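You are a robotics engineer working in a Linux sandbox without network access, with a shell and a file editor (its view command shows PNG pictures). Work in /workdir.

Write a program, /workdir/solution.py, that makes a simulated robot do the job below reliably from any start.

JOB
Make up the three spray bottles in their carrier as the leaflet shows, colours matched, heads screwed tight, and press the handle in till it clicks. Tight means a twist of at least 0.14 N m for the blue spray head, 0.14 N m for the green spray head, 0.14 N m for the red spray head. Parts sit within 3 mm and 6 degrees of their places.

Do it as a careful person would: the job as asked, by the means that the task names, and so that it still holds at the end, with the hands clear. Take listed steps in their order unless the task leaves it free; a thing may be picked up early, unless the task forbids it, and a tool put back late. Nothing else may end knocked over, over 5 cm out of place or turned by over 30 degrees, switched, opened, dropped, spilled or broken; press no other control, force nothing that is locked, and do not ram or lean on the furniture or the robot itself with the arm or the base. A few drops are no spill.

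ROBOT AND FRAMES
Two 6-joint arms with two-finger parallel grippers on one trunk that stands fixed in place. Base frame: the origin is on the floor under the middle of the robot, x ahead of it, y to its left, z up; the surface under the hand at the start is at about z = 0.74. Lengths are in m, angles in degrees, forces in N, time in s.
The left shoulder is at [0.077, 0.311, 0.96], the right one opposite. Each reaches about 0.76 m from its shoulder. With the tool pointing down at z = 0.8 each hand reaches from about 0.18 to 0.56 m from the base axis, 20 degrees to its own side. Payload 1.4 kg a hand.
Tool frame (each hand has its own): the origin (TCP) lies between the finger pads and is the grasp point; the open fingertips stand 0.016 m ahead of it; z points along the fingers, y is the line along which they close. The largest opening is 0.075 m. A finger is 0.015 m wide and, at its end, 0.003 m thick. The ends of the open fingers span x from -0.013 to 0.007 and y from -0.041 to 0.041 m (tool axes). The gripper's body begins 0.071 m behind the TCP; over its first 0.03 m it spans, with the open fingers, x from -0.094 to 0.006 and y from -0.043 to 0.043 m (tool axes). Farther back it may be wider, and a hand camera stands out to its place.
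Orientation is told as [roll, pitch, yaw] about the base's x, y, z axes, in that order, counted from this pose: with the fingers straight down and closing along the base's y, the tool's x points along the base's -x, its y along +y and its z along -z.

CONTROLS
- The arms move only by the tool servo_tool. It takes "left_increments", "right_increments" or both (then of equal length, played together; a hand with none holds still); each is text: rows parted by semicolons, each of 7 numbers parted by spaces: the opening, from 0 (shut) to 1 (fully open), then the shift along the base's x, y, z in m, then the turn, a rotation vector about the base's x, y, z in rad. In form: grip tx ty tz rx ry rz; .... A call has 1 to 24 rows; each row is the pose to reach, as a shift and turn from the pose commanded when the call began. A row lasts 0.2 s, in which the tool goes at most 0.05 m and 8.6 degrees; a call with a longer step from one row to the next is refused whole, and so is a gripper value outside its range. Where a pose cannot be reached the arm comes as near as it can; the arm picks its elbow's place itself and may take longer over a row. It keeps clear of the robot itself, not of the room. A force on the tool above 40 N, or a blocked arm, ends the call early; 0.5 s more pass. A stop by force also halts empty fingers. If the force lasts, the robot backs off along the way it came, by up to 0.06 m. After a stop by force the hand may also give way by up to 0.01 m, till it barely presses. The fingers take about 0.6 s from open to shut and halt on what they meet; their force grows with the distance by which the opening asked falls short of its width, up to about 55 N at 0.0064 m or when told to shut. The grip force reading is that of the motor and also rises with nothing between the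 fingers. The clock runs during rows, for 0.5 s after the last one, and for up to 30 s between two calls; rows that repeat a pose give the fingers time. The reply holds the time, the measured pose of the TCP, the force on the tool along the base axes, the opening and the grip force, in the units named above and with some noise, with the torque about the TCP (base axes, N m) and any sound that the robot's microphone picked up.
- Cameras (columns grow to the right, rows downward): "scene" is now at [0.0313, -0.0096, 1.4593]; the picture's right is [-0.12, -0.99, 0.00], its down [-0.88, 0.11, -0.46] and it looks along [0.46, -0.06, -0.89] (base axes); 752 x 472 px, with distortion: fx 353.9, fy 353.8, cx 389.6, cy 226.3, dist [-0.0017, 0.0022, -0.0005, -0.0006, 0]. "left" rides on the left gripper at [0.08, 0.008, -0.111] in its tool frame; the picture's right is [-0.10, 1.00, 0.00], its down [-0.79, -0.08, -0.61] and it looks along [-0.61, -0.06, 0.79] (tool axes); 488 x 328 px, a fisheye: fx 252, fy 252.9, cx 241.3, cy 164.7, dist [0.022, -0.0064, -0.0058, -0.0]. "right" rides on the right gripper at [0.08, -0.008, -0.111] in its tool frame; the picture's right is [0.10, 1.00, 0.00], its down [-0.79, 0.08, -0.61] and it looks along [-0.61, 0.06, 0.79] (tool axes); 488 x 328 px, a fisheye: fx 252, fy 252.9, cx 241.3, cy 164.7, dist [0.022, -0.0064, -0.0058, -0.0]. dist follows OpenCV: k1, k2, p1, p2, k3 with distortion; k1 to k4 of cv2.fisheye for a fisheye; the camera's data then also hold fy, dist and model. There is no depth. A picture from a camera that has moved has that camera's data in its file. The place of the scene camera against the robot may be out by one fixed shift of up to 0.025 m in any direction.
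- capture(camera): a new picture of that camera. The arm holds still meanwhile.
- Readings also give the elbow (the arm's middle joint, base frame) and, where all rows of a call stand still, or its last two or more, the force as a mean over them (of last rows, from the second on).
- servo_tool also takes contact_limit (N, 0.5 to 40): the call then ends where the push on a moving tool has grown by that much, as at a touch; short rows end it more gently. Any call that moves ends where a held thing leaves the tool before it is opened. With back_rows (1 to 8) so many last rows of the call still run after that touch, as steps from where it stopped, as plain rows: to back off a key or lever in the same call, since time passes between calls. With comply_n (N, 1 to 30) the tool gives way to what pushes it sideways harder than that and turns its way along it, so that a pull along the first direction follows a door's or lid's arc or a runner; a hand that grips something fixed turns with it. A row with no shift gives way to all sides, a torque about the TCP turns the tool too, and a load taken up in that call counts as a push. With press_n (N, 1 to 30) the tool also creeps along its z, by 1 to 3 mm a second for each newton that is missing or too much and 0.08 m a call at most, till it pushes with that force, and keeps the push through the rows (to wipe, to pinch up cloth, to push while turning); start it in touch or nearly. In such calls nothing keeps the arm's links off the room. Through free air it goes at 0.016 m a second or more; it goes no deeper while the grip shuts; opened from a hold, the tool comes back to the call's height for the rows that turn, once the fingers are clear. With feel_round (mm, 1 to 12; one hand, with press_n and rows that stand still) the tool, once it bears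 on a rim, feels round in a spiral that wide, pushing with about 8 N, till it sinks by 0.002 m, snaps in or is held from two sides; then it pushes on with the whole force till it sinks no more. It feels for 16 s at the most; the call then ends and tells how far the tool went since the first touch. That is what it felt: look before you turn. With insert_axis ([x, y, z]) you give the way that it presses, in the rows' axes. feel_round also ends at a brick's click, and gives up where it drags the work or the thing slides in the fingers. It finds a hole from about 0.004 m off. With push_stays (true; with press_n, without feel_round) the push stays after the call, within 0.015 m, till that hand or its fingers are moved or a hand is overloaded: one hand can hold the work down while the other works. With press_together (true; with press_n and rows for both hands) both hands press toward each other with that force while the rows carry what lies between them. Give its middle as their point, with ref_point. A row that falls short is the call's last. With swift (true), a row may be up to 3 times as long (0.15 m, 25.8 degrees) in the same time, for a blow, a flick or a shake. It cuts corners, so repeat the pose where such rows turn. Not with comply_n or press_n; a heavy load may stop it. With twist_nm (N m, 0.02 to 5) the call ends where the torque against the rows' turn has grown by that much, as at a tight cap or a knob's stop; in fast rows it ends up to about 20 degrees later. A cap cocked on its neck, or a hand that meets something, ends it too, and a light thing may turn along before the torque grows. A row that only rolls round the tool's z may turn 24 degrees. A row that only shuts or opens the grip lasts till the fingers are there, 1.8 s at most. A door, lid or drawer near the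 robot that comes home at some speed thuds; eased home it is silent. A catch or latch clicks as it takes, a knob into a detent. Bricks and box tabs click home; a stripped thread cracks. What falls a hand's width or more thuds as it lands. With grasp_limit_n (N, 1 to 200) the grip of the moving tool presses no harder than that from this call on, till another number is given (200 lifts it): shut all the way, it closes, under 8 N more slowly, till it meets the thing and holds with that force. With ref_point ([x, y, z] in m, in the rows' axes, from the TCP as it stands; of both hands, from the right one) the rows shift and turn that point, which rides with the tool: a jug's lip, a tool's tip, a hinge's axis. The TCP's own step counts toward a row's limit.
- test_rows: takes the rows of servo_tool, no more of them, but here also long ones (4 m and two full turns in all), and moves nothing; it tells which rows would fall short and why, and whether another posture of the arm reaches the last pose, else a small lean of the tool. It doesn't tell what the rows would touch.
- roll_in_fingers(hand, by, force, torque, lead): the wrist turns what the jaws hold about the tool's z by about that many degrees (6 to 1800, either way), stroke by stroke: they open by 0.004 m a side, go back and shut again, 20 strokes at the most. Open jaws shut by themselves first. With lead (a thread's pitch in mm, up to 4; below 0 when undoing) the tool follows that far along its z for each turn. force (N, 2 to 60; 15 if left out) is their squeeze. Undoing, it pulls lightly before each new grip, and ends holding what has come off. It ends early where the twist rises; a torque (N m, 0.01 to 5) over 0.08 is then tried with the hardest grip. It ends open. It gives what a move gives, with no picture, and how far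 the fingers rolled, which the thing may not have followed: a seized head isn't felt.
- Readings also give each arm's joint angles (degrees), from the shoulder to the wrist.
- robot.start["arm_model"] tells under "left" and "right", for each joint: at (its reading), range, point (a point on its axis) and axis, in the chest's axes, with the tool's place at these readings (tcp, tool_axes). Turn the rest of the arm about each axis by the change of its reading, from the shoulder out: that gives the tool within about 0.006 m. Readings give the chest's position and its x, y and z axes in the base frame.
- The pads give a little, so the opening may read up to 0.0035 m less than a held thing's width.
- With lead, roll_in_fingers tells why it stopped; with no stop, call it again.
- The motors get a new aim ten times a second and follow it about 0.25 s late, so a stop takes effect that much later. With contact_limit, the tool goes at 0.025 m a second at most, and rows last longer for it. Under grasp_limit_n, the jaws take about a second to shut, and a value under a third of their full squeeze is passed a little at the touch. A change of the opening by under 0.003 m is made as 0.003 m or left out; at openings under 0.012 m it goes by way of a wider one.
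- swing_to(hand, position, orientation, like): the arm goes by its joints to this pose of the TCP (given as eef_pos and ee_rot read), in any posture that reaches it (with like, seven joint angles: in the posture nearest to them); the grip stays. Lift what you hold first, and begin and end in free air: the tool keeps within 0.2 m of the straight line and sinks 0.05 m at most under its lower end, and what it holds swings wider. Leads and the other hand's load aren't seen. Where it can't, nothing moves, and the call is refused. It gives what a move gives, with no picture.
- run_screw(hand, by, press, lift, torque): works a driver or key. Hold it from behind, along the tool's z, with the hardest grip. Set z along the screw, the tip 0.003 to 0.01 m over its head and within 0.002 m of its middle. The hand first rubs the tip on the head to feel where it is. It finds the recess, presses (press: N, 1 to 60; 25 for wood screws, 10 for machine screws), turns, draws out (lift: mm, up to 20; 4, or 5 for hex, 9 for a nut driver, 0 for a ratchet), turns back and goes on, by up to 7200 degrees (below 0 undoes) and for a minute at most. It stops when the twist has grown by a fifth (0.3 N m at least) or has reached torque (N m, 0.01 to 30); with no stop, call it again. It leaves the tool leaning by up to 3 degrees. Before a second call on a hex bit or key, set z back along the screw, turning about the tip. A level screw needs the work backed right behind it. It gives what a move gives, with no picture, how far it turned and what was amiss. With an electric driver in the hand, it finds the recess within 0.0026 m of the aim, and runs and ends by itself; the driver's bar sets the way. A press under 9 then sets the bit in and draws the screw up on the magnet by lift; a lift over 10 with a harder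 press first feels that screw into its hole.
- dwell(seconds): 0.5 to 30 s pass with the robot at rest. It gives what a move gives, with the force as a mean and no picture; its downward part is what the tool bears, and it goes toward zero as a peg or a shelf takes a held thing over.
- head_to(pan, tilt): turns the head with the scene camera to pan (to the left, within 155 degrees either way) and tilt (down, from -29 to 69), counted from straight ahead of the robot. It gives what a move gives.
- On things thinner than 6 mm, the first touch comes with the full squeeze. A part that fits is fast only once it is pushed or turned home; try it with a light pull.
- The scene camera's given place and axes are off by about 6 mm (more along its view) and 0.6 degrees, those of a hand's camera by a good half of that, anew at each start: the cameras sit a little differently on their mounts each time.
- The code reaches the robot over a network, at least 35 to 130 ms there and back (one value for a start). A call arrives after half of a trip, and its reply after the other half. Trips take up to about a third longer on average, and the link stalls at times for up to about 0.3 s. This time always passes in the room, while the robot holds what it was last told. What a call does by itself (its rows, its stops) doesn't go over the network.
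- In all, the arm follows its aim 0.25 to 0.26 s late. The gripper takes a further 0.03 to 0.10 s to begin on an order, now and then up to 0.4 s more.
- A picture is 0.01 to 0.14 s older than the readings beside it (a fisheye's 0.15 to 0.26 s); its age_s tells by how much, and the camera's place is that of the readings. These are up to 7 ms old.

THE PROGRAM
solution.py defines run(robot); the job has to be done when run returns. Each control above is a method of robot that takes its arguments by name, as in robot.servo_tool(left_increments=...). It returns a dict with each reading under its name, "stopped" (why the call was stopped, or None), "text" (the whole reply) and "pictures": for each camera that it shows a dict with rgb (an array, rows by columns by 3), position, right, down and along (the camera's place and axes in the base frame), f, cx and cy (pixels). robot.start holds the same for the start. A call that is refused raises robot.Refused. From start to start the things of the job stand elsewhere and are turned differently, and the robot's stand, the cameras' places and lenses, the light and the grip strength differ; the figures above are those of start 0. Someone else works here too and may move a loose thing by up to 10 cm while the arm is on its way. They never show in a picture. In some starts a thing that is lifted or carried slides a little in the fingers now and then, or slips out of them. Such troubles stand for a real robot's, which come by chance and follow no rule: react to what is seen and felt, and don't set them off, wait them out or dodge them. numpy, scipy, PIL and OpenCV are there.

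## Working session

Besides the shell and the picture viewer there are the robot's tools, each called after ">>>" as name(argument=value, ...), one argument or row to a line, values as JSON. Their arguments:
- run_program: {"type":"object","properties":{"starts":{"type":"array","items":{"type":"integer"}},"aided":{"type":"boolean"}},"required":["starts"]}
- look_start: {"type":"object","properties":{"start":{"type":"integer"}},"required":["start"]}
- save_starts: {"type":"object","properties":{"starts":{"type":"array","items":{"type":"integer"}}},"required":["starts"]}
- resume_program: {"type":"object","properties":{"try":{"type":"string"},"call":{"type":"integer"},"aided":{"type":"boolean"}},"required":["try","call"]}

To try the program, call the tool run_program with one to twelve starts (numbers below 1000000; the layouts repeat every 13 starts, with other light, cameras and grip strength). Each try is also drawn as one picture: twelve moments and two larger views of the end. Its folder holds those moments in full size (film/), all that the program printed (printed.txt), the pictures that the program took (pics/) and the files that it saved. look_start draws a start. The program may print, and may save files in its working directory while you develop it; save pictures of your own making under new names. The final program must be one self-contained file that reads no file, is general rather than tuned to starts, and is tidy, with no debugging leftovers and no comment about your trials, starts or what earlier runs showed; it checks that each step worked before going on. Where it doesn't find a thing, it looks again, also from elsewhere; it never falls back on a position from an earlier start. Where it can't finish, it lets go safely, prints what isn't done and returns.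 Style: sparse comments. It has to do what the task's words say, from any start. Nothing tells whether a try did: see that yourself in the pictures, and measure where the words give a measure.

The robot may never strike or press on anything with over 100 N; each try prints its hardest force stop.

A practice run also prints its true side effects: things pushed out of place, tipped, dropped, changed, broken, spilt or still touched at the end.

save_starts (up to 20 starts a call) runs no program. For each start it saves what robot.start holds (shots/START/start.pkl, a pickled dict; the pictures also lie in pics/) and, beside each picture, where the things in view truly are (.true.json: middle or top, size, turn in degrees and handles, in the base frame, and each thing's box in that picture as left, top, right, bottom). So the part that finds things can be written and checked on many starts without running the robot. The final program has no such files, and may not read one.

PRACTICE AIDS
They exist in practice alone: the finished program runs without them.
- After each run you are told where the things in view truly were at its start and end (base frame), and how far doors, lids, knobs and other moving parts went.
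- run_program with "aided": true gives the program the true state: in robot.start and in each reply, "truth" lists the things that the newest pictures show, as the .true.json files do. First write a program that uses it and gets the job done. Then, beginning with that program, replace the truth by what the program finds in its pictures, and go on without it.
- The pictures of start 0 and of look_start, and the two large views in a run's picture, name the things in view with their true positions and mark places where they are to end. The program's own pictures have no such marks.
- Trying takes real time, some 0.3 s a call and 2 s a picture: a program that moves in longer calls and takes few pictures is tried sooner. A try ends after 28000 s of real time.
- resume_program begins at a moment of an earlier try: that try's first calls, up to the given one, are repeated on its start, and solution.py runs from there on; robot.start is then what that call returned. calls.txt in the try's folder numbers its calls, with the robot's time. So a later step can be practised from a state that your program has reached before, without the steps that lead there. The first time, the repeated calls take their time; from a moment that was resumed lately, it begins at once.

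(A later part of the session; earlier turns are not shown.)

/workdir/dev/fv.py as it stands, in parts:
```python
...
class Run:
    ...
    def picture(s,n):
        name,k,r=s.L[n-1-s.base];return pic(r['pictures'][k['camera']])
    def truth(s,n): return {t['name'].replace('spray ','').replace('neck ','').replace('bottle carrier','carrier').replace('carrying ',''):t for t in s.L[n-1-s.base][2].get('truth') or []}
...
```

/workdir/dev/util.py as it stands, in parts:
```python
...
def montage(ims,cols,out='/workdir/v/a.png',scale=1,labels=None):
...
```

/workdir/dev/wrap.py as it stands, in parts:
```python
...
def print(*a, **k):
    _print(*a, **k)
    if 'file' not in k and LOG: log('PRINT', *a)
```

```bash
cd /workdir/dev; cat src/50_planning.py; cat wrap.py drops.py st.py; sed -n 1,80p fv.py
```

```text
# ---------------------------------------------------------------- clearance and routes

def clearance(balls, things, cap=.03):
    """The least gap between each set of balls and the things, up to cap."""
    flat = balls.reshape(-1, 4)
    x, y, z, radius = np.ascontiguousarray(flat.T)
    gap, reach = np.full(len(flat), cap), radius + cap
    for thing in things:
        corners = apply(thing.pose, thing.shape.corners)
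        low, high = corners.min(0), corners.max(0)
        near = np.flatnonzero((z - reach < high[2]) & (y + reach > low[1]) & (y - reach < high[1])
                              & (x + reach > low[0]) & (x - reach < high[0]))
        for part in np.split(near, range(8000, len(near), 8000)) if len(near) else ():
            distance = thing.shape.distance(apply(inv(thing.pose), flat[part, :3]))
            gap[part] = np.minimum(gap[part], distance - radius[part])
    return gap.reshape(balls.shape[:-1]).min(-1)


def separation(balls, others):
    """The least gap between each set of balls and one other set."""
    flat = balls.reshape((-1,) + balls.shape[-2:])
    gaps = [(cdist(one[:, :3], others[:, :3]) - one[:, 3:] - others[:, 3]).min() for one in flat]
    return np.array(gaps).reshape(balls.shape[:-2])


def split_floors(things):
    return [t for t in things if t.name in FLOORS], [t for t in things if t.name not in FLOORS]


def skin_balls(thing):
    return np.c_[thing.shape.skin, np.full(len(thing.shape.skin), MM)]


def travel(a, b):
    return norm((a - b) * [1.3, 1, 1, .7, .7, .5])


def find_route(arm, goal, gap_at, margin):
    """Joint waypoints from where the arm is to goal; gap_at rates joint values."""
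    ends = np.array([arm.q, goal])
    end_tools, end_gaps = arm.tool(ends), gap_at(ends)

    def free(path):
        tools = arm.tool(path)[:, None]
        away = norm(tools[..., :3, 3] - end_tools[:, :3, 3]) + .05 * norm(tools[..., :3, 0] - end_tools[:, :3, 0])
        return gap_at(path) >= np.minimum(margin, (np.minimum(end_gaps - .0015, end_gaps * .7) + .15 * away).min(1))

    def passable(a, b):
        length = travel(a, b)
        first = np.arange(.35, min(5, length), .35) / length
        shares = np.r_[first, np.linspace(0, 1, 3 + int(length / 1.3))[1:-1], 1 - first]
        return free(a + shares[:, None] * (b - a)).all()

    if passable(*ends):
        return ends
    rng = np.random.default_rng(0)
    tools = arm.tool(np.linspace(*ends, 5))
    lifted = [arm.solve(shift(z=up) @ tools @ shift(z=-back)) for up, back in product((0, .04, .09, .15), (0, .04, .1))]
    scattered = ends[0] + rng.random((200, 1)) * (goal - ends[0]) + rng.normal(size=(200, 6)) * [15, 20, 20, 25, 20, 25]
    beside = ends[np.arange(60) % 2] + rng.normal(size=(60, 6)) * [4, 6, 6, 10, 8, 8]
    nodes = np.vstack(lifted[1:] + [np.linspace(*ends, 3) * [1, 0, 0, 0, 1, 1] + PARK * [0, 1, 1, 1, 0, 0], beside, scattered])
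    nodes = nodes[arm.freedom(nodes) > 1]
    nodes = np.vstack([ends, nodes[free(nodes)][:120]])
    lengths = travel(nodes[:, None], nodes) + 5
    lengths[0, 1] = lengths[1, 0] = np.inf
    checked = set()
    for _ in range(400):
        previous = dijkstra(lengths, indices=1, return_predecessors=True)[1]
        if previous[0] < 0:
            break
        chain = [0]
        while chain[-1] != 1:
            chain.append(previous[chain[-1]])
        for a, b in zip(chain, chain[1:]):
            if (a, b) not in checked and not passable(nodes[a], nodes[b]):
                lengths[a, b] = lengths[b, a] = np.inf
                break
            checked.add((a, b))
        else:
            return nodes[chain]
    return None


def rate(arm, tools, opening, things):
    """Cost of tool paths (path, waypoint, 4, 4); infinite where out of reach or in collision."""
    good, q = np.arange(len(tools)), np.zeros(tools.shape[:2] + (6,))
    freedom, gap = np.full(len(tools), 99.0), np.full(len(tools), .02)
    for step in range(tools.shape[1]):
        q[good, step] = arm.solve(tools[good, step])
        freedom[good] = np.minimum(freedom[good], arm.freedom(q[good, step]))
        good = good[freedom[good] > 2.5]
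    good = good[(abs(np.diff(q[good], axis=1)) < 60).all((1, 2))]
    opening = np.broadcast_to(opening, len(tools))
    floors, others = split_floors(things)
    for step in range(tools.shape[1]):
        for part in np.split(good, range(500, len(good), 500)) if len(good) else ():
            balls = arm.balls(q[part, step], opening[part])
            gap[part] = np.min([gap[part], clearance(balls, others, .02), 4 * clearance(balls, floors, .005)], 0)
        good = good[gap[good] > .001]
    cost = np.full(len(tools), np.inf)
    cost[good] = 4 * np.exp(-gap[good] / .004) + 1.5 * np.exp(-freedom[good] / 8)
    return cost


def viewpoints(arm, target, distances):
    """Joint values from which the hand's camera looks at a point, past the fingertips."""
    yaw, tilt, roll, distance = grid(range(-80, 81, 20), range(-15, 91, 15), range(-90, 91, 45), distances)
    aim = arm.mount[:3, 3] + distance[:, None] * [-math.sin(22 * DEG), 0, math.cos(22 * DEG)]
    q = arm.solve(shift(*target) @ rz(bearing(target - arm.base) + yaw) @ ry(-tilt) @ DOWN @ rz(roll) @ shift(*-aim.T))
    return q[arm.freedom(q) > 6]


def in_sight(point, eyes, scene, balls):
    rays = eyes - point
    offsets = balls[:, :3] - point
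    along = np.clip(unit(rays) @ offsets.T, 0, norm(rays)[:, None])
    past_robot = (norm(offsets) ** 2 - along ** 2 > balls[:, 3] ** 2).all(1)
    return past_robot & (first_hits(point, rays, scene)[0] > 1)


def told(ray):
    """The information that a view along a ray gives on a position."""
    way = unit(ray)
    return (np.eye(3) - way[..., None] * way[..., None, :]) / (norm(ray) ** 2)[..., None, None]


def telling_views(arm, q, carrier_pose, count):
    """Of these joint values, those whose views of the carrier say most about the arm's errors, in a short tour."""
    def seen(errors):
        camera = shift(*errors[6:9]) @ arm.tool(q + errors[:6]) @ arm.mount @ pose_of(errors[9:])
        return inv(camera) @ carrier_pose

    plain = seen(np.zeros(15))
    size = np.maximum(norm(plain[:, :3, 3]) / .25, 1)[:, None, None]
    jacobian = np.stack([twist_of(inv(plain) @ seen(step)) for step in np.diag(Arm.ERRORS) * .01], -1) * 100
    jacobian /= spread(.8, .25)[:, None] * size
    information, chosen = np.eye(15), []
    for _ in range(count):
        totals = information + np.swapaxes(jacobian, 1, 2) @ jacobian
        doubt = np.einsum('nij,ij->n', np.linalg.inv(totals), 1e-3 * np.diag([0] * 9 + [8e3] * 3 + [0] * 3)
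                          + np.einsum('nki,nkj->ij', jacobian, jacobian) / len(q) / 20)
        doubt[chosen] = np.inf
        chosen.append(np.argmin(doubt))
        information = totals[chosen[-1]]
    tour = [arm.q]
    while chosen:
        tour.append(q[chosen.pop(np.argmin(travel(q[chosen], tour[-1])))])
    return tour[1:]


# ======== development wrapper ========
import os, pickle, time, json, traceback, glob, functools
np.set_printoptions(precision=1, suppress=True, linewidth=220)
cv2.setNumThreads(1)
class Tap:
    def __init__(s, robot):
        s.rb = robot; s.start = robot.start; s.Refused = robot.Refused; s.n = 0; s.truth = {}; s.f = open('calls.pkl', 'wb'); s.last = None; s.t = 0; s.state = robot.start
        pickle.dump(robot.start, s.f)
    def __getattr__(s, name):
        def call(**k):
            s.n += 1
            r = getattr(s.rb, name)(**k)
            for t in r.get('truth') or []: s.truth[t['name'] + (str(t['centre']) if 'tube' in t['name'] else '')] = t
            s.last = r
            if 't' in r: s.t = r['t']; s.state = r
            small = {a: b for a, b in r.items() if a not in ('text', 'pictures')}
            small['pictures'] = {c: {a: (cv2.imencode('.png', b)[1] if a == 'rgb' else b) for a, b in p.items()} for c, p in r.get('pictures', {}).items()}
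            pickle.dump((name, k, small), s.f); s.f.flush()
            odd = {a: b for a, b in r.items() if b and not a.startswith(('left_', 'right_', 'chest', 'head pan')) and a not in ('t', 'truth', 'pictures', 'text') and 'allow' not in a}
            if odd: log('!!', name, str(odd)[:300])
            return r
        return call
class Stop(BaseException): pass
STOP = lambda job: False
plain_run = run
TAP = None; JOB = None; LOG = None; DEPTH = [0]; CKS = [None, 0]; FITS = None
def log(*a): print('%4d %6.1f' % (TAP.n, TAP.t), ' ' * DEPTH[0], *a, file=LOG, flush=True)
def show(x):
    if isinstance(x, Arm): return x.side[0].upper()
    if isinstance(x, Thing): return x.name
    if isinstance(x, (list, tuple)): return '(' + ','.join(filter(None, map(show, x))) + ')' if len(x) < 6 else ''
    if isinstance(x, (float, np.floating)): return '%.3g' % x
    if isinstance(x, (str, int, np.integer, bool, np.bool_)): return str(x)
    return ''
def mmdeg(t): return np.r_[t[:3] * 1e3, t[3:] / DEG]
def trace(cls, name, after=None):
    f = getattr(cls, name)
    def g(self, *a, **k):
        if after is None: log(name, *filter(None, map(show, a)))
        DEPTH[0] += 1
        try: r = f(self, *a, **k)
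        finally: DEPTH[0] -= 1
        if after: log(name, after(self, a, k, r))
        return r
    setattr(cls, name, g)
def gdesc(thing, i):
    G = GRASPS[thing.kind]; p = G.poses[i]; return 'w%.0f t%.0f' % (G.width[i] * 1e3, math.degrees(math.acos(-p[2, 2])) * (1 if p[2, 0] <= 0 else -1))
def instrument():
    for n in 'refresh locate search pick hand_over put_down insert let_go press_handle track_carrier haul set_down measure_carrier recover free_hands'.split(): trace(Job, n)
    trace(Job, 'close_in', lambda s, a, k, r: '%s %s open %.1f' % (show(a[:2]), gdesc(a[1], a[2]), a[0].opening * 1e3))
    trace(Job, 'slide', lambda s, a, k, r: '%s miss %s F %s %s' % (show(a[0]), mmdeg(np.r_[a[0].pose[:3, 3] - a[1][:3, 3], twist_of(a[0].pose @ inv(a[1]))[3:]]), a[0].force, 'CL' if 'contact_limit' in k else '') + (' part %s' % ((a[0].held.pose[:3, 3] - (a[1] @ a[0].hold)[:3, 3]) * 1e3) if a[0].held else ''))
    trace(Job, 'check_seated', lambda s, a, k, r: '%s %s' % (r, None if a[0].pose is None else mmdeg(twist_of(inv(turned_like(seat_pose(a[0], a[1]), a[0].pose)) @ a[0].pose))))
    trace(Job, 'withdraw', lambda s, a, k, r: '%s %s F %s' % (show(a[0]), mmdeg(twist_of(inv(a[1]) @ a[0].pose)), a[0].force))
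    trace(Job, 'stroke', lambda s, a, k, r: '%s %s %s' % (show(a), r, k))
    trace(Job, 'inspect', lambda s, a, k, r: '%s off %.1f' % (mmdeg(twist_of(inv(WELLS[a[0].colour] @ shift(z=.117)) @ r))[:3], s.off_outward(a[0])) if a[0].kind == 'head' else mmdeg(twist_of(r)))
    trace(Job, 'look', lambda s, a, k, r: show(a[0]) + (' NONE' if r is None else ' %s' % ((r.pose[:3, 3] - a[1].mean(0)) * 100).round()))
    trace(Plan, 'pick', lambda s, a, k, r: show(r) + (' ' + gdesc(s.thing, r[2]) if r[0] < np.inf else '') + str(k))
    def checkpoint(name):
        f = getattr(Job, name)
        def g(self, *a):
            pickle.dump(dict(save(self, name), trouble=True) if name == 'recover' else save(self, name), CKS[0]); CKS[0].flush(); log('=====', name, *map(show, a))
            if STOP(self): raise Stop()
            return f(self, *a)
        setattr(Job, name, g)
    for n in 'advance screw_on point_outward press_handle recover haul'.split(): checkpoint(n)
    snap = Job.snap
    def snapped(self, arm=None):
        v = snap(self, arm); v.call = TAP.n; v.balls = np.vstack([e.balls(e.q, e.opening) for e in self.arms]); return v
    Job.snap = snapped
    plain = globals()['fit']
    def fitted(guesses, views, things, *a, **k):
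        r = plain(guesses, views, things, *a, **k)
        import sys; who = sys._getframe(1).f_code.co_name
        if who in ('<listcomp>', '<genexpr>'): who = sys._getframe(2).f_code.co_name
        if not who.startswith('detect'):
            pickle.dump(dict(n=TAP.n, who=who, guesses=[(g.thing.name, g.start, g.pose, g.sigma, g.anchor, g.score) for g in guesses], args=(a, k), views=[(v.call, v.pose, v.noise, v.balls.astype(np.float32)) for v in views], things={t.name: t.pose for t in things}, tubed=[t.name for t in things if t.kind == 'bottle' and len(t.shape.shades) > 5]), FITS); FITS.flush()
            log('fit', who, ' | '.join('%s %.2f/%d %s' % (g.thing.name, g.score, g.support, mmdeg(np.r_[(apply(g.pose, g.thing.shape.centre) - apply(g.start, g.thing.shape.centre))[0], twist_of(g.pose @ inv(g.start))[3:]])) for g in guesses))
        return r
    globals()['fit'] = fitted
BASE = {k: len(g.poses) for k, g in GRASPS.items()}
GA = 'poses closed width opening cost firm'.split()
def save(job, k):
    name = lambda t: t and t.name
    return dict(step=k, n=TAP.n, t=TAP.t, key=TAP.state['left_eef_pos'] + TAP.state['right_eef_pos'], bench=job.bench, scene=job.scene_error, heard=job.heard, failed=[(t.name, p, a.side, g) for t, p, a, g in job.failed],
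                arms=[{**{a: getattr(arm, a) for a in 'errors given_mount command opening jaws hold grasp lag way play refused readings force torque'.split()}, 'held': name(arm.held)} for arm in job.arms],
                things={t.name: (t.pose, name(t.seat), [r.name for r in t.riders]) for t in job.things}, extra={t.name: (t.turned, t.stalls, t.tight) for t in job.things}, last={t.name: t.last_place for t in job.things}, added={k: [getattr(g, a)[BASE[k]:] for a in GA] for k, g in GRASPS.items()})
def restore(ck, first):
    class R: start = first
    job = Job(R); by = {t.name: t for t in job.things}
    job.bench, job.scene_error, job.heard = ck['bench'], ck['scene'], ck['heard']
    for arm, d in zip(job.arms, ck['arms']): arm.__dict__.update(d); arm.held = by.get(d['held'])
    for k, vs in ck.get('added', {}).items():
        n0 = (GRASPS[k].cost < IMPROVISED_COST).sum()
        for a, v in zip('poses closed width opening cost firm'.split(), vs): setattr(GRASPS[k], a, np.concatenate([getattr(GRASPS[k], a)[:n0], v]))
    for n, p in ck.get('last', {}).items(): by[n].last_place = p
    if 'feeder' in ck['things']: del ck['things']['feeder']; ck['extra'].pop('feeder'); job.feeder.pose = job.bench @ FEEDER_PLACE
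    for n, (pose, seat, riders) in ck['things'].items():
        t = by[n]; t.pose, t.seat, t.riders = pose, by.get(seat), [by[r] for r in riders]
        if t.kind == 'tube' and seat: t.seat.shape = bottle_shape(t.seat.colour, True)
    job.failed = [(by[t], p, job.arms[a == 'right'], g) for t, p, a, g in ck.get('failed', [])]
    for n, e in ck.get('extra', {}).items(): by[n].turned, by[n].stalls, by[n].tight = e
    return job
def halt(self):
    import sys
    if not isinstance(sys.exc_info()[1], Stop): FREE(self)
FREE = Job.free_hands; Job.free_hands = halt
def run(robot):
    global TAP, JOB, LOG, FITS
    TAP = Tap(robot); LOG = open('log.txt', 'w'); FITS = open('fits.pkl', 'wb'); instrument(); t0 = time.time(); first = 0
    res = robot.start.get('t', 1) != 0
    cks = CKS[0] = open('ck.pkl', 'wb')
    try:
        if res:
            ck = min((pickle.load(open(f, 'rb')) for f in glob.glob('/workdir/dev/resume/*.pkl')), key=lambda c: abs(c['t'] - robot.start.get('t', c['t'])) + 1e3 * norm(np.array(c['key']) - (robot.start['left_eef_pos'] + robot.start['right_eef_pos']))); log('resume', ck['n'], ck['t'], robot.start.get('t')); job = restore(ck, pickle.load(open('/workdir/shots/0/start.pkl', 'rb'))); job.robot = TAP; TAP.n = ck['n']; TAP.t = ck['t']
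            TAP.state = dict(left_eef_pos=ck['key'][:3], right_eef_pos=ck['key'][3:])
            if 'experiment' in globals(): experiment(job)
            else:
                if 'trouble' in ck: job.recover()
                todo = job.stages; done = lambda t: t.func.__name__ == 'fit_tube' and any(x.seat is t.args[0] for x in job.tubes) or t.func.__name__ == 'complete' and t.args[0].seat and t.args[0].kind in ('bottle', 'ring')
                job.stages = lambda: ([t for t in ts if not done(t)] for ts in todo())
                job.make_up(); job.free_hands(); print('undone', job.undone())
        elif 'experiment' in globals():
            job = Job(TAP); job.prepare(); experiment(job)
        else: plain_run(TAP)
    except Stop: print('STOP')
    except Exception: print(traceback.format_exc()[-900:])
    print(TAP.n, 'calls, t %.0f, real %.0f, cpu %.0f' % (TAP.t, time.time() - t0, time.process_time()))
_print = print
def print(*a, **k):
    _print(*a, **k)
    if 'file' not in k and LOG: log('PRINT', *a)

# practice only: lets go of a few parts in mid-carry to exercise the recovery
DROPS = None
_route = Job.run_route
def dropping(self, arm, path, opening, rest):
    global DROPS, RNG
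    if DROPS is None:
        RNG = np.random.default_rng(int(abs(sum(TAP.start['left_eef_pos'])) * 1e5))
        DROPS = [RNG.choice(['dip tube 1', 'dip tube 2', 'dip tube 3', 'handle', 'handle']), RNG.choice([f'{c} {k}' for c in COLOURS.values() for k in ('ring', 'head', 'bottle')])]
    if arm.held and arm.held.name in DROPS:
        DROPS.remove(arm.held.name)
        dense = np.vstack([np.linspace(a, b, 2 + int(travel(a, b))) for a, b in zip(path, path[1:])])
        _route(self, arm, dense[:max(3, int(len(dense) * RNG.uniform(.1, .7)))], opening, 0)
        self.set_jaws(arm, .07); self.set_jaws(arm, 0)
        raise Trouble(f'DROP {arm.held.name} at {(arm.held.centre * 100).round()}')
    _route(self, arm, path, opening, rest)
Job.run_route = dropping
from fv import *
import re
from why import why, desc
W=open('/workdir/dev/wrap.py').read();exec(W[W.index('def restore('):W.index('def halt(')])
def state(run,n):
    R=Run(run);f=open(f'/workdir/runs/{run}/ck.pkl','rb');ck=None
    while True:
        try: c=pickle.load(f)
        except Exception: break
        if c['n']<=n and ('trouble' not in c or c['n']==n): ck=c
    j=restore(ck,pickle.load(open('/workdir/shots/0/start.pkl','rb')));by={t.name:t for t in j.things}
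    if ck['n']==n: return j,by,R
    for name,k,r in R.L[ck['n']-R.base:n-R.base]:
        if 't' in r:
            for a in j.arms: a.update(r)
    F=[x for x in R.F if x['n']<=n];last=F[-1]
    for k,p in last['things'].items():
        if k in by: by[k].pose=p
    for name in {g[0] for x in F if x['n']==last['n'] for g in x['guesses']}:
        by[name].pose=max((g for x in F if x['n']==last['n'] for g in x['guesses'] if g[0]==name),key=lambda g:g[5])[2]
    return j,by,R
from dv import *
import sol
class Run:
    def __init__(s,run):
        s.st,s.L=calls(run);f=open(f'/workdir/runs/{run}/fits.pkl','rb');s.F=[]
        while True:
            try: s.F.append(pickle.load(f))
            except Exception: break
        try: s.base=pickle.load(open(f'/workdir/runs/{run}/ck.pkl','rb'))['n'] if s.st.get('t',1)!=0 else 0
        except Exception: s.base=0
    def picture(s,n):
        name,k,r=s.L[n-1-s.base];return pic(r['pictures'][k['camera']])
    def truth(s,n): return {t['name'].replace('spray ','').replace('neck ','').replace('bottle carrier','carrier').replace('carrying ',''):t for t in s.L[n-1-s.base][2].get('truth') or []}
    def load(s,f):
        class R: start=pickle.load(open('/workdir/shots/0/start.pkl','rb'))
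        global J
        if 'J' not in globals(): J=Job(R)
        by={t.name:t for t in J.things};by['bench']=Thing('bench','fixture',BENCH)
        for t in J.things: t.pose=f['things'].get(t.name)
        for c,t in J.bottles.items(): t.shape=BS[c,t.name in f['tubed']]
        views=[View(s.picture(n),p,no,b) for n,p,no,b in f['views']]
        G=[]
        for n,start,pose,sigma,anchor,score in f['guesses']:
            g=Guess(by[n],start,sigma,anchor);g.pose=pose;g.score=score;G.append(g)
        return G,views,J.known()
    def refit(s,f):
        G,V,T=s.load(f)
        for g in G: g.pose=g.start
        return fit(G,V,T,*f['args'][0],**f['args'][1]),V,T
def overlay(G,V,T,zoom=3,crop=480):
    others=[(t.shape,t.pose) for t in T if all(t is not g.thing for g in G)];out=[]
    for v in V:
        im=draw(v,[(g.thing.shape,g.pose) for g in G],others,zoom);c=v.pixels(apply(G[0].pose,G[0].thing.shape.centre))[0]*zoom
        c=np.clip(c,crop/2,np.array(im.shape[1::-1])-crop/2)
        out.append(cv2.getRectSubPix(im,(crop,crop),tuple(map(float,c))))
    return out
BS={(c,k):bottle_shape(c,k) for c in COLOURS for k in (False,True)}
if __name__=='__main__':
    R=Run(sys.argv[1]);ims=[];lab=[];zoom=float(os.environ.get('Z',2)) if (os:=__import__('os')) else 2
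    for a in sys.argv[2:]:
        n,_,k=a.partition(':');c=[f for f in R.F if f['n']==int(n)]
        f=c[int(k)] if k else max([x for x in c if x['guesses'][0][0]==c[0]['guesses'][0][0]],key=lambda f:f['guesses'][0][5])
        o=overlay(*R.load(f),zoom=zoom,crop=400);ims+=o;lab+=['%s %s %.2f'%(a,f['who'],f['guesses'][0][5])]*len(o)
    montage(ims,min(4,len(ims)),labels=lab)
```

```bash
cd /workdir/dev; sed -n 85,164p src/20_shapes.py; cat t9.py t10.py; for r in 28 29 31 33; do echo == $r; grep -v "^call\|^ *$" ../runs/037_start$r/printed.txt | tail -25 | cut -c1-220; done
```

```text
    return Shape((WHITE, lathe((25.4, 0), (25.9, 13.4))), (colour, lathe((26, 13.4), (26, 89.2))),
                 (WHITE, lathe((25.9, 89.2), (25.9, 93.5), (21.6, 104.8))), (WHITE, lathe((13, 104.8), (13, 132.7))), *top)


def ring_shape(colour):
    outer, inner = (lathe((radius, 0), (radius, 11)).reshape(2, 24, 3) for radius in (19.9, 14.7))
    sectors = (np.hstack([outer[:, [i - 2, i - 1, i]], inner[:, [i - 2, i]]]).reshape(-1, 3) for i in range(0, 24, 2))
    return Shape(*((colour, corners) for corners in sectors))


def head_shape(colour):
    """The nozzle points along x; the origin is the middle of the collar's rim."""
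    waist = (12, 32.4)
    return Shape((colour, lathe((17.2, 0), (17.2, 16.6), waist)),
                 (colour, np.r_[lathe(waist), slab((-20.9, 47.1, 18.6), (20.6, 47.4, 15.9), (-5, 47, 24.8))]),
                 (colour, loft((-30.8, 52, 65.7, 18.4, 4.1), (-19.6, 45.3, 66.8, 23.5, 4.7), (-3.4, 41.5, 67, 24.6, 9),
                               (40.7, 47.4, 66.4, 17.7, 5.5))),
                 (WHITE, loft((40.7, 47.6, 65.1, 16.8, 3.5), (51.4, 47.6, 65.1, 16.8, 3.5))),
                 (WHITE, slab((20.9, 47, 11.5), (33.4, 47, 11.5), (28.8, 22, 11.5), (35.9, 22, 11.5))),
                 (WHITE, slab((28.8, 22, 11.5), (35.9, 22, 11.5), (40.3, 2, 11.5), (43.3, 4, 11.5))))


OTHER_FACE = shift(z=.011) @ rx(180)
TUBE = Shape(*tube_pieces())
HANDLE = Shape((DARK, lathe((7.1, 0), (7.1, 205))),
               (DARK, lathe((9.3, -41.5), (10.8, -39.5), (10.8, 39.5), (9.3, 41.5))[:, ::-1] + [0, 0, 210]))
WELLS = {RED: rz(-30) @ shift(.058, 0, .005), GREEN: rz(-150) @ shift(.058, 0, .005), BLUE: rz(90) @ shift(.058, 0, .005)}
CARRIER = Shape((GREY, lathe((97, 0), (97, 38), (95, 39.9), sides=48)), (DARK, lathe((7.2, 39.9), (7.2, 40))),
                *((colour, lathe((34.6, 39.9), (34.6, 40), at=well[:2, 3] / MM, sides=48)) for colour, well in WELLS.items()))

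# The bench's frame lies on the middle of its board; x points to the leaflet.
BOARD_TOP = .749
FIXTURES = {
    'board': [(BEIGE, box((-260, 260), (-390, 390), (-9, 0)))],
    'tube stand': [(WHITE, box((-25, 25), (165, 340), (0, 45)))],
    'handle stand': [(WHITE, box((-49, 41), (-265, -175), (0, 30)))],
    'rack': [(WHITE, box((-185, -115), (-365, -145), (0, 8)))]
    + [(WHITE, lathe((10.5, 8), (10.5, 20), at=(-150, y), sides=12)) for y in (-330, -255, -180)],
    'leaflet': [(UNKNOWN, slab((68, 0, 420), (165, 266, 420), (175, 266, 420), (200, 0, 420)) + [0, 30, 0])]}
FEEDER = Shape((DARK, box((-39, 69), (-60, 60), (-9, 66))), (WHITE, box((-66, 25), (-38, 38), (66, 67))), step=6)
BENCH = Shape(*(piece for pieces in FIXTURES.values() for piece in pieces), step=6)
SURROUNDINGS = {
    'table': box((-1000, 1000), (-1500, 1500), (-200, -9)),
    'wall': box((350, 900), (-1500, 1500), (-9, 900)),
    'left clutter': box((-250, 200), (620, 1500), (-9, 60)),
    'right clutter': box((-250, 200), (-1500, -620), (-9, 60)),
    'left leaflet': slab((60, 0, 800), (160, 300, 800), (300, 300, 800), (300, 0, 800)) + [0, 1080, 0],
    'right leaflet': slab((60, 0, 800), (160, 300, 800), (300, 300, 800), (300, 0, 800)) - [0, 1080, 0]}
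FLOORS = ('board', 'table')
TUBE_PLACES = [shift(0, y, .005) for y in (.19, .25, .31)]
FEEDER_PLACE = shift(.04, .5)
HANDLE_PLACE = shift(-.005, -.22, .005) @ rz(90)
TRUNK = Shape((UNKNOWN, lathe((50, 700), (50, 1380), sides=8)), (UNKNOWN, box((-200, 175), (-400, 400), (700, 903))), step=500)


class Thing:
    def __init__(self, name, kind, shape, colour=None, pose=None):
        self.name, self.kind, self.shape, self.colour, self.pose = name, kind, shape, colour, pose
        self.seat, self.riders = None, []
        self.rested, self.last_place = [], None  # the poses from which it was taken, and where it was lost
        self.turned, self.stalls, self.tight = 0, 0, False

    @property
    def centre(self):
        return apply(self.pose, self.shape.centre)[0]

    @property
    def load(self):
        """All that rides on it."""
        return [thing for rider in self.riders for thing in (rider, *rider.load)]

    def lose(self):
        if self.seat:
            self.seat.riders.remove(self)
        self.last_place, self.pose, self.seat = self.centre, None, None

    def move(self, pose):
        for rider in self.riders:
            rider.move(pose @ inv(self.pose) @ rider.pose)
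        self.pose = pose
from st import *
j,by,R=state('035_start5',345)
ns=[i+1 for i,(name,k,r) in enumerate(R.L) if name=='capture' and k['camera']=='scene'];n=ns[-1];print(n)
for name,k,r in R.L[:n]:
    if 't' in r:
        for a in j.arms: a.update(r)
p=R.picture(n);v=View(p,j.scene_error@picture_pose(p),SCENE_VIEW_NOISE,np.vstack([a.balls(a.q,.075) for a in j.arms]))
t=by['dip tube 3'];t.pose=None
for a in j.arms: a.held=None
t0=time.time();G=detect(t,v,j.known(),j.on_bench);print([(round(g.score,2),int(g.support),apply(g.pose,TUBE.centre)[0]) for g in G],time.time()-t0)
im=draw(v,[(TUBE,G[0].pose)],[],2)
m=cv2.resize(((v.soft[LIGHT]<-160)&(v.soft[:3].max(0)<60)&(v.soft[YELLOW]<150)&(v.robot>8)).astype(np.uint8),None,fx=2,fy=2,interpolation=cv2.INTER_NEAREST)
im[m>0]=im[m>0]//2+np.array([110,0,110],np.uint8)
for px,r in patches(t,v,j.known(),j.on_bench): cv2.circle(im,tuple((px*2).astype(int).tolist()),12,(0,255,0),1)
cv2.imwrite('/workdir/v/a.png',im[100:700,100:1400,::-1])
from st import *
for run in sys.argv[1:]:
    R=Run(run);seen=set();out=[]
    for f in R.F:
        if f['who']!='locate' or len(f['views'])!=2: continue
        key=f['n']
        if key in seen: continue
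        seen.add(key);name=f['guesses'][0][0]
        best=max((x for x in R.F if x['n']==f['n'] and x['guesses'][0][0]==name),key=lambda x:x['guesses'][0][5])
        G,V,T=R.load(best);t=G[0].thing;c=apply(G[0].pose,t.shape.centre)[0];t0=time.time()
        gs=detect_leaning(t,V,T,lambda p:norm(p-c)<.2)
        g=max(gs,key=lambda g:g.score,default=None)
        if g is None: out.append(f'{t.kind[:2]} NONE');continue
        d=norm(apply(g.pose,t.shape.centre)[0]-c)*1e3;ang=math.degrees(math.acos(np.clip(g.pose[:3,2]@G[0].pose[:3,2],-1,1)))
        out.append(f'{t.kind[:2]} {G[0].score:.2f}/{g.score:.2f} {d:.0f}mm {ang:.0f}d {time.time()-t0:.0f}s')
    print(run,' | '.join(out))
== 28
Trying again: DROP blue head at [38. -9. 94.].
Trying again: the right arm stopped on its way: right hand out of reach, approached as far as the arm can.
Trying again: DROP handle at [ 35. -13.  93.].
Trying again: the handle is not where it was.
Trying again: the handle was not found.
Trying again: the handle is not where it was.
Left for later: the handle was not found.
Trying again: the handle was not found.
Left for later: the handle was not found.
Trying again: the handle was not found.
Stopped: the handle was not found.
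Not done: the handle is not in its place.
1242 calls, t 2765, real 3593, cpu 236
== 29
Trying again: the dip tube 2 is not where it was.
Trying again: the dip tube 2 is not where it was.
Trying again: the dip tube 2 is not where it was.
Trying again: the dip tube 2 is not where it was.
Trying again: the dip tube 2 is not where it was.
Trying again: the dip tube 2 is not where it was.
Left for later: the dip tube 2 is not where it was.
Trying again: the dip tube 2 is not where it was.
Trying again: the dip tube 2 is not where it was.
Trying again: the dip tube 2 is not where it was.
Trying again: the dip tube 2 is not where it was.
Trying again: the dip tube 2 is not where it was.
Trying again: the dip tube 2 is not where it was.
Trying again: the dip tube 2 is not where it was.
Left for later: the dip tube 2 is not where it was.
Trying again: the dip tube 2 has moved.
Trying again: the dip tube 2 is not where it was.
Trying again: the dip tube 2 is not where it was.
Trying again: the dip tube 2 is not where it was.
Trying again: the dip tube 2 has moved.
Trying again: the dip tube 2 is not where it was.
Trying again: the dip tube 2 is not where it was.
Stopped: the dip tube 2 is not where it was.
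Not done: the red head is not in its place; the green head is not in its place; the blue head is not in its place; the dip tube 2 is not in its place; the handle is not in its place.
758 calls, t 1628, real 2131, cpu 310
== 31
Trying again: the dip tube 2 is not where it was.
Trying again: the dip tube 2 is not where it was.
Trying again: the dip tube 2 is not where it was.
Trying again: the dip tube 2 is not where it was.
Trying again: the dip tube 2 is not where it was.
Trying again: the dip tube 2 is not where it was.
Left for later: the dip tube 2 is not where it was.
Trying again: the dip tube 2 is not where it was.
Trying again: the dip tube 2 is not where it was.
Trying again: the dip tube 2 is not where it was.
Trying again: the dip tube 2 is not where it was.
Trying again: the dip tube 2 is not where it was.
Trying again: the dip tube 2 is not where it was.
Trying again: the dip tube 2 has moved.
Left for later: the dip tube 2 is not where it was.
Trying again: the dip tube 2 is not where it was.
Trying again: the dip tube 2 is not where it was.
Trying again: the dip tube 2 is not where it was.
Trying again: the dip tube 2 is not where it was.
Trying again: the dip tube 2 is not where it was.
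Trying again: the dip tube 2 is not where it was.
Trying again: the dip tube 2 is not where it was.
Stopped: the dip tube 2 is not where it was.
Not done: the red head is not in its place; the green head is not in its place; the blue head is not in its place; the dip tube 2 is not in its place; the handle is not in its place.
739 calls, t 1589, real 1816, cpu 282
== 33
Trying again: DROP red bottle at [39.  9. 92.].
Trying again: the red bottle does not go in.
Trying again: DROP handle at [ 47. -36.  92.].
Trying again: the handle is not where it was.
Trying again: the handle is out of reach.
Trying again: the handle is not where it was.
Left for later: the handle is out of reach.
Trying again: the handle is not where it was.
Trying again: the handle is not where it was.
Trying again: the handle is not where it was.
Trying again: the handle is out of reach.
Left for later: the handle is not where it was.
Trying again: the handle is not where it was.
Trying again: the handle is not where it was.
Trying again: the handle is not where it was.
Trying again: the handle is out of reach.
Stopped: the handle is not where it was.
Not done: the handle is not in its place.
1058 calls, t 2131, real 3115, cpu 215
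```

```bash
cd /workdir/dev; cat dv.py | head -60; grep -n "DROP handle" -A70 ../runs/037_start28/log.txt | cut -c1-170 | grep -v "withdraw\|slide" | head -70
```

```text
import sys,time,pickle,json;sys.path.insert(0,'/workdir/dev')
from sol import *
from util import montage,shots
np.set_printoptions(precision=3,suppress=True,linewidth=170)
def tpose(t):
    n=t['name'];c=np.array(t['centre']);h=t['size'][2]/2
    if 'carrier' in n: return shift(*c)@rz(t['yaw'])@shift(z=-.02)
    if t['tilt']<2 and 'head' in n: return shift(*c)@rz(t['yaw']+180)@shift(-.009,0,-h)
    if t['tilt']<2: return shift(*c)@rz(t['yaw'])@shift(z=-h)
    return None
def draw(view,items,others=(),zoom=2,crop=None,edges=False):
    im=cv2.resize(view.rgb,None,fx=zoom,fy=zoom,interpolation=cv2.INTER_CUBIC);P=[]
    for shape,pose in items:
        o=Outline(view,shape,pose,[x for x in list(items)+list(others) if x[1] is not pose]);P+=list(o.pixels)
        for p,c in zip(o.pixels,o.channel): cv2.circle(im,tuple(((p+.5)*zoom*8-4).astype(int).tolist()),8,[(0,255,255),(255,0,255),(255,255,0),(255,128,0),(0,0,255)][c],-1,cv2.LINE_AA,3)
    if crop and len(P):
        c=((np.min(P,0)+np.max(P,0))/2*zoom).astype(int);im=cv2.getRectSubPix(im,(crop,crop),tuple(map(float,c)))
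    return im
def calls(run):
    f=open(f'/workdir/runs/{run}/calls.pkl','rb');st=pickle.load(f);L=[]
    while True:
        try: L.append(pickle.load(f))
        except Exception: return st,L
def pic(p): return {**p,'rgb':cv2.imdecode(p['rgb'],1)}
def odd(r): return {k:v for k,v in r.items() if v and not k.startswith(('left_','right_','chest','head pan')) and k not in('t','truth','pictures') and 'allow' not in k}
def rows(k): return [(h,np.array([[float(x) for x in r.split()] for r in k[h+'_increments'].split(';')])) for h in('left','right') if h+'_increments' in k][0]
749: 826 1758.9  PRINT Trying again: DROP handle at [ 35. -13.  93.].
750- 826 1758.9  ===== recover
751- 826 1758.9  recover
752- 828 1760.0   refresh
753- 830 1764.5  ===== advance handle carrier
754- 830 1764.5  refresh
755- 831 1764.5  locate handle
756- 831 1764.5   search handle
757- 834 1769.3    look R [ -4. -14.   8.]
758- 837 1775.8    look R [ 3.  3. 16.]
759- 837 1775.8    fit sight handle 0.05/105 [-4.8  8.7 -0.  -1.9  0.4  0.2]
760- 837 1775.8    fit sight handle 0.25/268 [  4.6   7.3 -11.3   2.5  -1.7  -0.9]
761- 837 1775.8    fit sight handle 0.20/255 [15.   9.7 -3.2 -1.8 -0.8  0.4]
762- 837 1775.8    fit sight handle 0.20/334 [ 0.4  0.5 -7.7  1.6 -0.2  0.6]
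763- 839 1779.3    look R [ 2.  7. 15.]
764- 842 1786.0    look R [  3. -15.   8.]
765- 842 1786.0    fit sight handle 0.00/58 [ 2.5  3.9 -0.  -1.1  0.3  0.1]
766- 842 1786.0    fit sight handle 0.27/151 [ 3.6  0.5 -9.6  0.9 -5.9  0. ]
767- 842 1786.0    fit sight handle 0.23/302 [ 0.3 -0.2 -4.2  3.3 -1.7 -0.2]
768- 842 1786.0    fit sight handle 0.24/291 [-2.8  1.6 -3.4  7.  -3.8 -1.5]
769- 844 1791.9    look R [ 1. -4. 16.]
770- 847 1798.5    look R [-1. 15.  8.]
771- 847 1798.5    fit sight handle 0.00/0 [0. 0. 0. 0. 0. 0.]
772- 850 1804.7    look L [-1. -2. 17.]
773- 852 1809.6    look L [ 0.  8. 15.]
774- 852 1809.6    fit sight handle 0.00/0 [0. 0. 0. 0. 0. 0.]
775- 852 1809.6    fit sight handle 0.31/383 [ 1.4 -7.2 -1.7 -3.7  0.8 -0.3]
776- 852 1809.6    fit sight handle 0.34/382 [ 1.4 -1.  -2.9 -5.5  1.9 -0.6]
777- 852 1809.6    fit sight handle 0.45/381 [  8.  -13.5 -11.1  -1.   -2.5  -3.2]
778- 854 1815.3   look L [-2.  9. 20.]
779- 856 1820.0   look L [ -0. -10.  20.]
780- 856 1820.0   fit sight handle 0.38/469 [ 0.9 -3.2  1.5 -0.1 -3.   0.1]
781- 856 1820.0   fit sight handle 0.31/463 [ 0.8 -1.1 -1.4 -3.2 -1.3 -0.9]
782- 856 1820.0   fit sight handle 0.17/118 [ 1.7 -0.8 -9.1  2.5 -7.6 -0.8]
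783- 856 1820.0   fit sight handle 0.16/475 [  6.3   6.3 -11.8   0.2  -0.7   1.4]
784- 856 1820.0  PRINT Trying again: the handle is not where it was.
785- 856 1820.0  ===== recover
786- 856 1820.0  recover
787- 858 1821.5   refresh
788- 860 1824.6  ===== advance handle carrier
789- 860 1824.6  refresh
790- 861 1824.6  locate handle
791- 861 1824.6   search handle
792- 864 1829.0    look L [-1. -2. 17.]
793- 867 1835.8    look L [-0. 21.  5.]
794- 867 1835.8    fit sight handle 0.42/30 [-2.1  2.1  1.6 -4.2  7.5  0.9]
795- 867 1835.8    fit sight handle 0.40/336 [-1.5 -0.6  9.  -1.7 -9.1  0. ]
796- 867 1835.8    fit sight handle 0.40/335 [-1.4 -1.1  7.3 -2.  -7.4 -0.1]
797- 867 1835.8    fit sight handle 0.18/363 [-10.4  -7.9   5.8   1.5  -0.4  -5.2]
798- 869 1843.3    look L [-14.  -7.   7.]
799- 871 1848.2    look L [  5. -11.  18.]
800- 871 1848.2    fit sight handle 0.00/0 [0. 0. 0. 0. 0. 0.]
801- 873 1852.0    look L [ 2. -4. 16.]
802- 875 1857.5    look L [-4. 15.  8.]
803- 875 1857.5    fit sight handle 0.00/0 [0. 0. 0. 0. 0. 0.]
804- 875 1857.5    look L NONE
805- 875 1857.5    look L NONE
806- 877 1867.2    look L [-4.  4. 16.]
807- 880 1873.7    look L [ -1. -16.   6.]
808- 880 1873.7    fit sight handle 0.00/0 [0. 0. 0. 0. 0. 0.]
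809- 882 1881.0    look L [-16.  -4.  15.]
810- 884 1884.1    look L [-17.   2.  13.]
811- 884 1884.1    fit sight handle 0.00/0 [0. 0. 0. 0. 0. 0.]
812- 886 1888.9    look L [-2. 19. 10.]
813- 888 1890.6    look L [-2. 19. 10.]
814- 888 1890.6    fit sight handle 0.03/157 [ 6.4 -0.9 -0.  -0.   0.1  0. ]
815- 890 1894.4    look L [-12.   5.  18.]
816- 893 1901.1    look L [-11. -16.  10.]
817- 893 1901.1    fit sight handle 0.00/0 [0. 0. 0. 0. 0. 0.]
818- 896 1908.4    look R [-9. -9. 11.]
```

```bash
cd /workdir/dev; cat > u1.py <<'E'
from st import *
# scene + hand pictures of the dropped dark parts
R=Run('037_start28');ims=[];lab=[]
for n in (831,834,837,850,852,856):
    p=R.picture(n);im=p['rgb']
    if im.shape[1]>500: im=cv2.resize(im[150:472,150:630],(488,328))
    ims.append(im);lab.append(str(n))
montage(ims,3,labels=lab)
print(R.truth(831).get('handle'))
E
python u1.py; cat util.py | head -30
```

```text
{'name': 'carrying handle', 'centre': [0.278, -0.075, 0.759], 'size': [0.084, 0.022, 0.221], 'yaw': -103.0, 'tilt': 74, 'foot_top_z': [0.698, 0.82]}
import pickle, numpy as np, cv2, glob, json
from PIL import Image, ImageDraw
def montage(ims,cols,out='/workdir/v/a.png',scale=1,labels=None):
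    ims=[Image.open(i) if isinstance(i,str) else Image.fromarray(np.ascontiguousarray(i)) if isinstance(i,np.ndarray) else i for i in ims]
    ims=[i.convert('RGB').resize((int(i.width*scale),int(i.height*scale)),Image.LANCZOS) if scale!=1 else i.convert('RGB') for i in ims]
    w=max(i.width for i in ims);h=max(i.height for i in ims);rows=-(-len(ims)//cols)
    W=Image.new('RGB',(w*cols,h*rows))
    for k,i in enumerate(ims):
        W.paste(i,((k%cols)*w,(k//cols)*h))
        if labels: ImageDraw.Draw(W).text(((k%cols)*w+3,(k//cols)*h+3),str(labels[k]),fill=(255,255,0))
    W.save(out)
def shots(run):
    st,log=pickle.load(open(f'/workdir/runs/{run}/log.pkl','rb'));last=st;out=[]
    for i,(n,k,r) in enumerate(log):
        if n=='capture': out.append(dict(i=i+1,cam=k['camera'],pic=r['pictures'][k['camera']],r=last,truth=r.get('truth')))
        elif 't' in r: last=r
    return st,out

def plot(series,size=420,title=''):
    """series: (x,y,rgb,radius)"""
    import numpy as np,cv2
    X=np.concatenate([np.ravel(s[0]) for s in series]);Y=np.concatenate([np.ravel(s[1]) for s in series]);im=np.full((size,size,3),255,np.uint8)
    x0,x1,y0,y1=np.nanmin(X),np.nanmax(X),np.nanmin(Y),np.nanmax(Y);m=34
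    fx=lambda x:(m+(np.ravel(x)-x0)/(x1-x0+1e-12)*(size-m-6)).astype(int);fy=lambda y:(size-m/2-(np.ravel(y)-y0)/(y1-y0+1e-12)*(size-m)).astype(int)
    for lo,hi,ax in((x0,x1,0),(y0,y1,1)):
        st=10**np.floor(np.log10((hi-lo)/4+1e-12));st*=5 if (hi-lo)/st>20 else 2 if (hi-lo)/st>10 else 1
        for v in np.arange(np.ceil(lo/st)*st,hi,st):
            if ax==0: u=int(fx(v)[0]);cv2.line(im,(u,0),(u,size-m//2),(220,220,220));cv2.putText(im,'%.3g'%round(v,6),(u-12,size-4),0,.33,(0,0,0))
            else: u=int(fy(v)[0]);cv2.line(im,(m,u),(size,u),(220,220,220));cv2.putText(im,'%.3g'%round(v,6),(0,u+3),0,.33,(0,0,0))
    for x,y,c,r in series:
```

View /workdir/v/a.png

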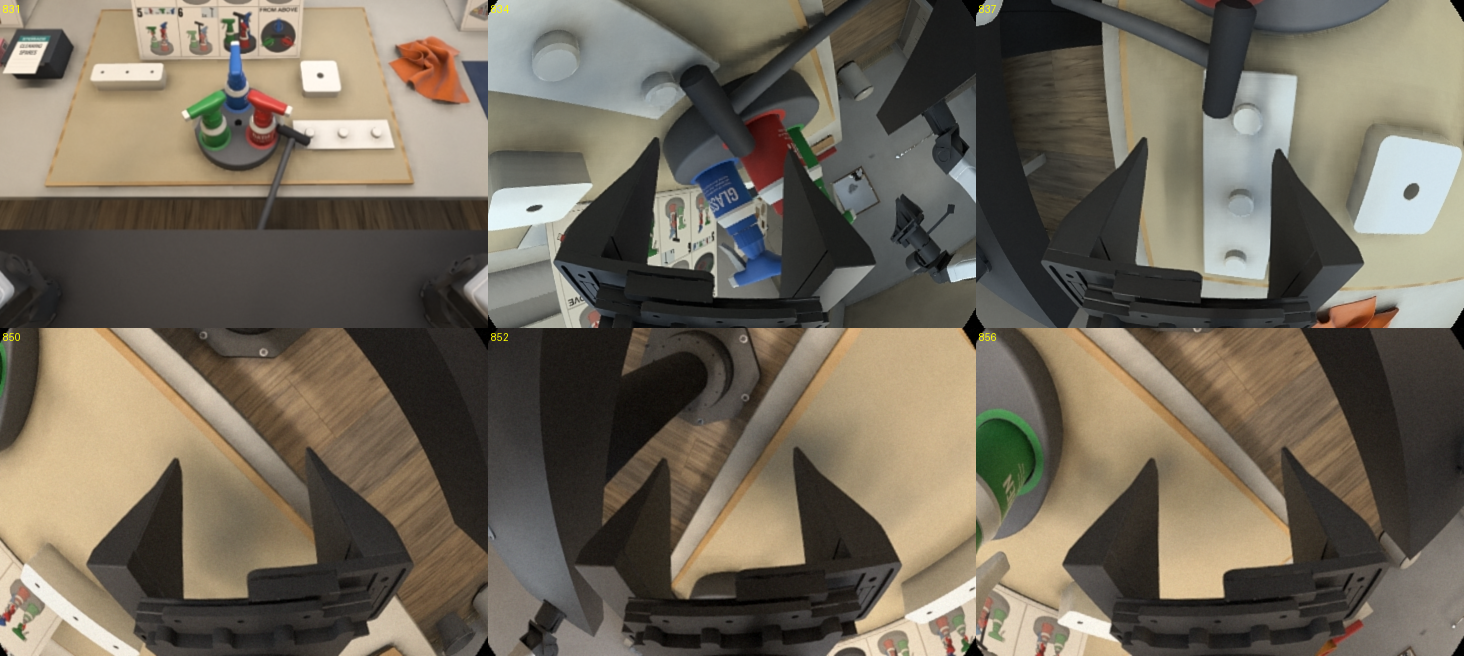

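```bash
cd /workdir/dev; sed -n 68,84p src/20_shapes.py; for r in 29 31 33; do echo == $r; grep -n "DROP \(dip\|handle\)" -A22 ../runs/037_start$r/log.txt | cut -c1-150 | grep -v "withdraw\|slide\|====\|recover" | head -20; done
```

```text
        """For each ray, the multiple of it at which it meets the shape, and the shade there."""
        slope = self.planes[:, :3] @ rays.T.astype(np.float32)
        slope[slope == 0] = 1e-12
        cross = -(self.planes[:, :3] @ eye.astype(np.float32) + self.planes[:, 3])[:, None] / slope
        enter = np.maximum.reduceat(np.where(slope < 0, cross, -np.inf), self.starts)
        leave = np.minimum.reduceat(np.where(slope > 0, cross, np.inf), self.starts)
        enter[(enter > leave) | (leave < 0)] = np.inf
        return enter.min(0), self.shades[enter.argmin(0)]


def tube_pieces(z=0):
    return [(WHITE, lathe((3, z), (3, z + 112), sides=12)), (DARK, lathe((4.8, z + 112), (8.6, z + 117), (9.3, z + 122))),
            (DARK, lathe((12, z + 122), (12, z + 124.4))), (DARK, lathe((6.2, z + 124.4), (6.2, z + 137)))]


def bottle_shape(colour, with_tube=False):
    top = tube_pieces(11)[2:] if with_tube else [(GREY, lathe((10, 132.7), (10, 132.75)))]
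== 29
330: 352  719.4  PRINT Trying again: DROP dip tube 2 at [52. 21. 90.].
333- 354  720.5   refresh
335- 356  724.1  refresh
336- 357  724.1  locate dip tube 2
337- 359  730.0   look R [-15.   5.   7.]
338- 361  734.9   look R [ -6. -11.  11.]
339- 361  734.9   fit sight dip tube 2 0.42/224 [-8.5 -7.3 18.3 -5.4 -2.6 -4. ]
340- 361  734.9   fit sight dip tube 2 0.28/163 [-12.1   2.4   6.9   1.6  -1.5   2.2]
341- 361  734.9   fit sight dip tube 2 0.37/212 [ 4.6  2.7 -5.7 -0.2  0.7 -2.6]
342- 361  734.9   fit sight dip tube 2 0.30/185 [-4.6 -5.7 -1.5  0.8 -0.1 -1.5]
343- 361  734.9  PRINT Trying again: the dip tube 2 is not where it was.
346- 363  746.1   refresh
348- 365  750.4  refresh
349- 366  750.4  locate dip tube 2
350- 368  755.5   look R [-15.  -5.   7.]
351- 371  762.2   look R [ 1.  7. 15.]
352- 371  762.2   fit sight dip tube 2 0.21/197 [ 2.6  0.5 -1.9  0.6 -5.7  0.7]
== 31
286: 317  629.1  PRINT Trying again: DROP dip tube 2 at [51.  6. 93.].
289- 319  630.2   refresh
291- 321  634.3  refresh
292- 322  634.3  locate dip tube 2
293- 324  639.1   look R [-11.  11.   8.]
294- 326  642.3   look R [-1. 15.  8.]
295- 326  642.3   fit sight dip tube 2 0.38/208 [-11.4   3.3  -4.7  -3.4   0.2  -4.9]
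296- 326  642.3   fit sight dip tube 2 0.40/168 [-3.7 -0.5  5.1 -3.3  0.6 -0.2]
297- 326  642.3   fit sight dip tube 2 0.34/155 [ 1.3  4.7  8.8  3.7 -1.3  6. ]
298- 326  642.3   fit sight dip tube 2 0.39/173 [-2.  -2.2  2.5  3.2 -1.   0.9]
299- 326  642.3  PRINT Trying again: the dip tube 2 is not where it was.
302- 328  650.9   refresh
304- 330  654.5  refresh
305- 331  654.5  locate dip tube 2
306- 333  660.2   look L [-1. 13. 12.]
307- 335  663.3   look L [-1.  2. 17.]
308- 335  663.3   fit sight dip tube 2 0.35/216 [  1.8  -1.1 -11.3  -4.8  -0.    0.9]
== 33
857: 935 1815.1  PRINT Trying again: DROP handle at [ 47. -36.  92.].
860- 937 1816.2   refresh
862- 939 1820.7  refresh
863- 940 1820.7  locate handle
864- 942 1826.6   look R [ -4. -15.   7.]
865- 944 1831.9   look R [-13.   1.  18.]
866- 944 1831.9   fit sight handle 0.24/436 [ 2.5 11.7 -6.9  3.1  1.8  2.2]
867- 944 1831.9  PRINT Trying again: the handle is not where it was.
870- 946 1835.3   refresh
872- 948 1838.2  refresh
873- 949 1838.2  locate handle
874- 951 1842.8   look R [-16. -12.   9.]
875- 953 1846.0   look R [ -4. -17.  13.]
876- 953 1846.0   fit sight handle 0.28/354 [2.1 6.1 0.8 7.2 9.6 3.1]
877- 953 1846.0   fit sight handle 0.52/166 [14.  17.6 -5.2 -2.5  0.5 -6.9]
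878- 953 1846.0   fit sight handle 0.52/167 [ 16.   25.5  -6.   -3.7   0.1 -10. ]
879- 953 1846.0   fit sight handle 0.39/163 [18.3  0.3 -6.9 -1.3  0.4 -3.7]
```

```bash
cd /workdir/dev; cat > u1.py <<'E'
from st import *
ims=[];lab=[]
for run,ns in (('037_start29',(357,359,361)),('037_start31',(322,324,326)),('037_start33',(940,942,953))):
  R=Run(run)
  for n in ns:
    p=R.picture(n);im=p['rgb']
    if im.shape[1]>500: im=cv2.resize(im[120:380,170:600],(488,295))
    ims.append(im);lab.append(run+' '+str(n))
montage(ims,3,labels=lab)
E
python u1.py
```

```text
(no output)
```

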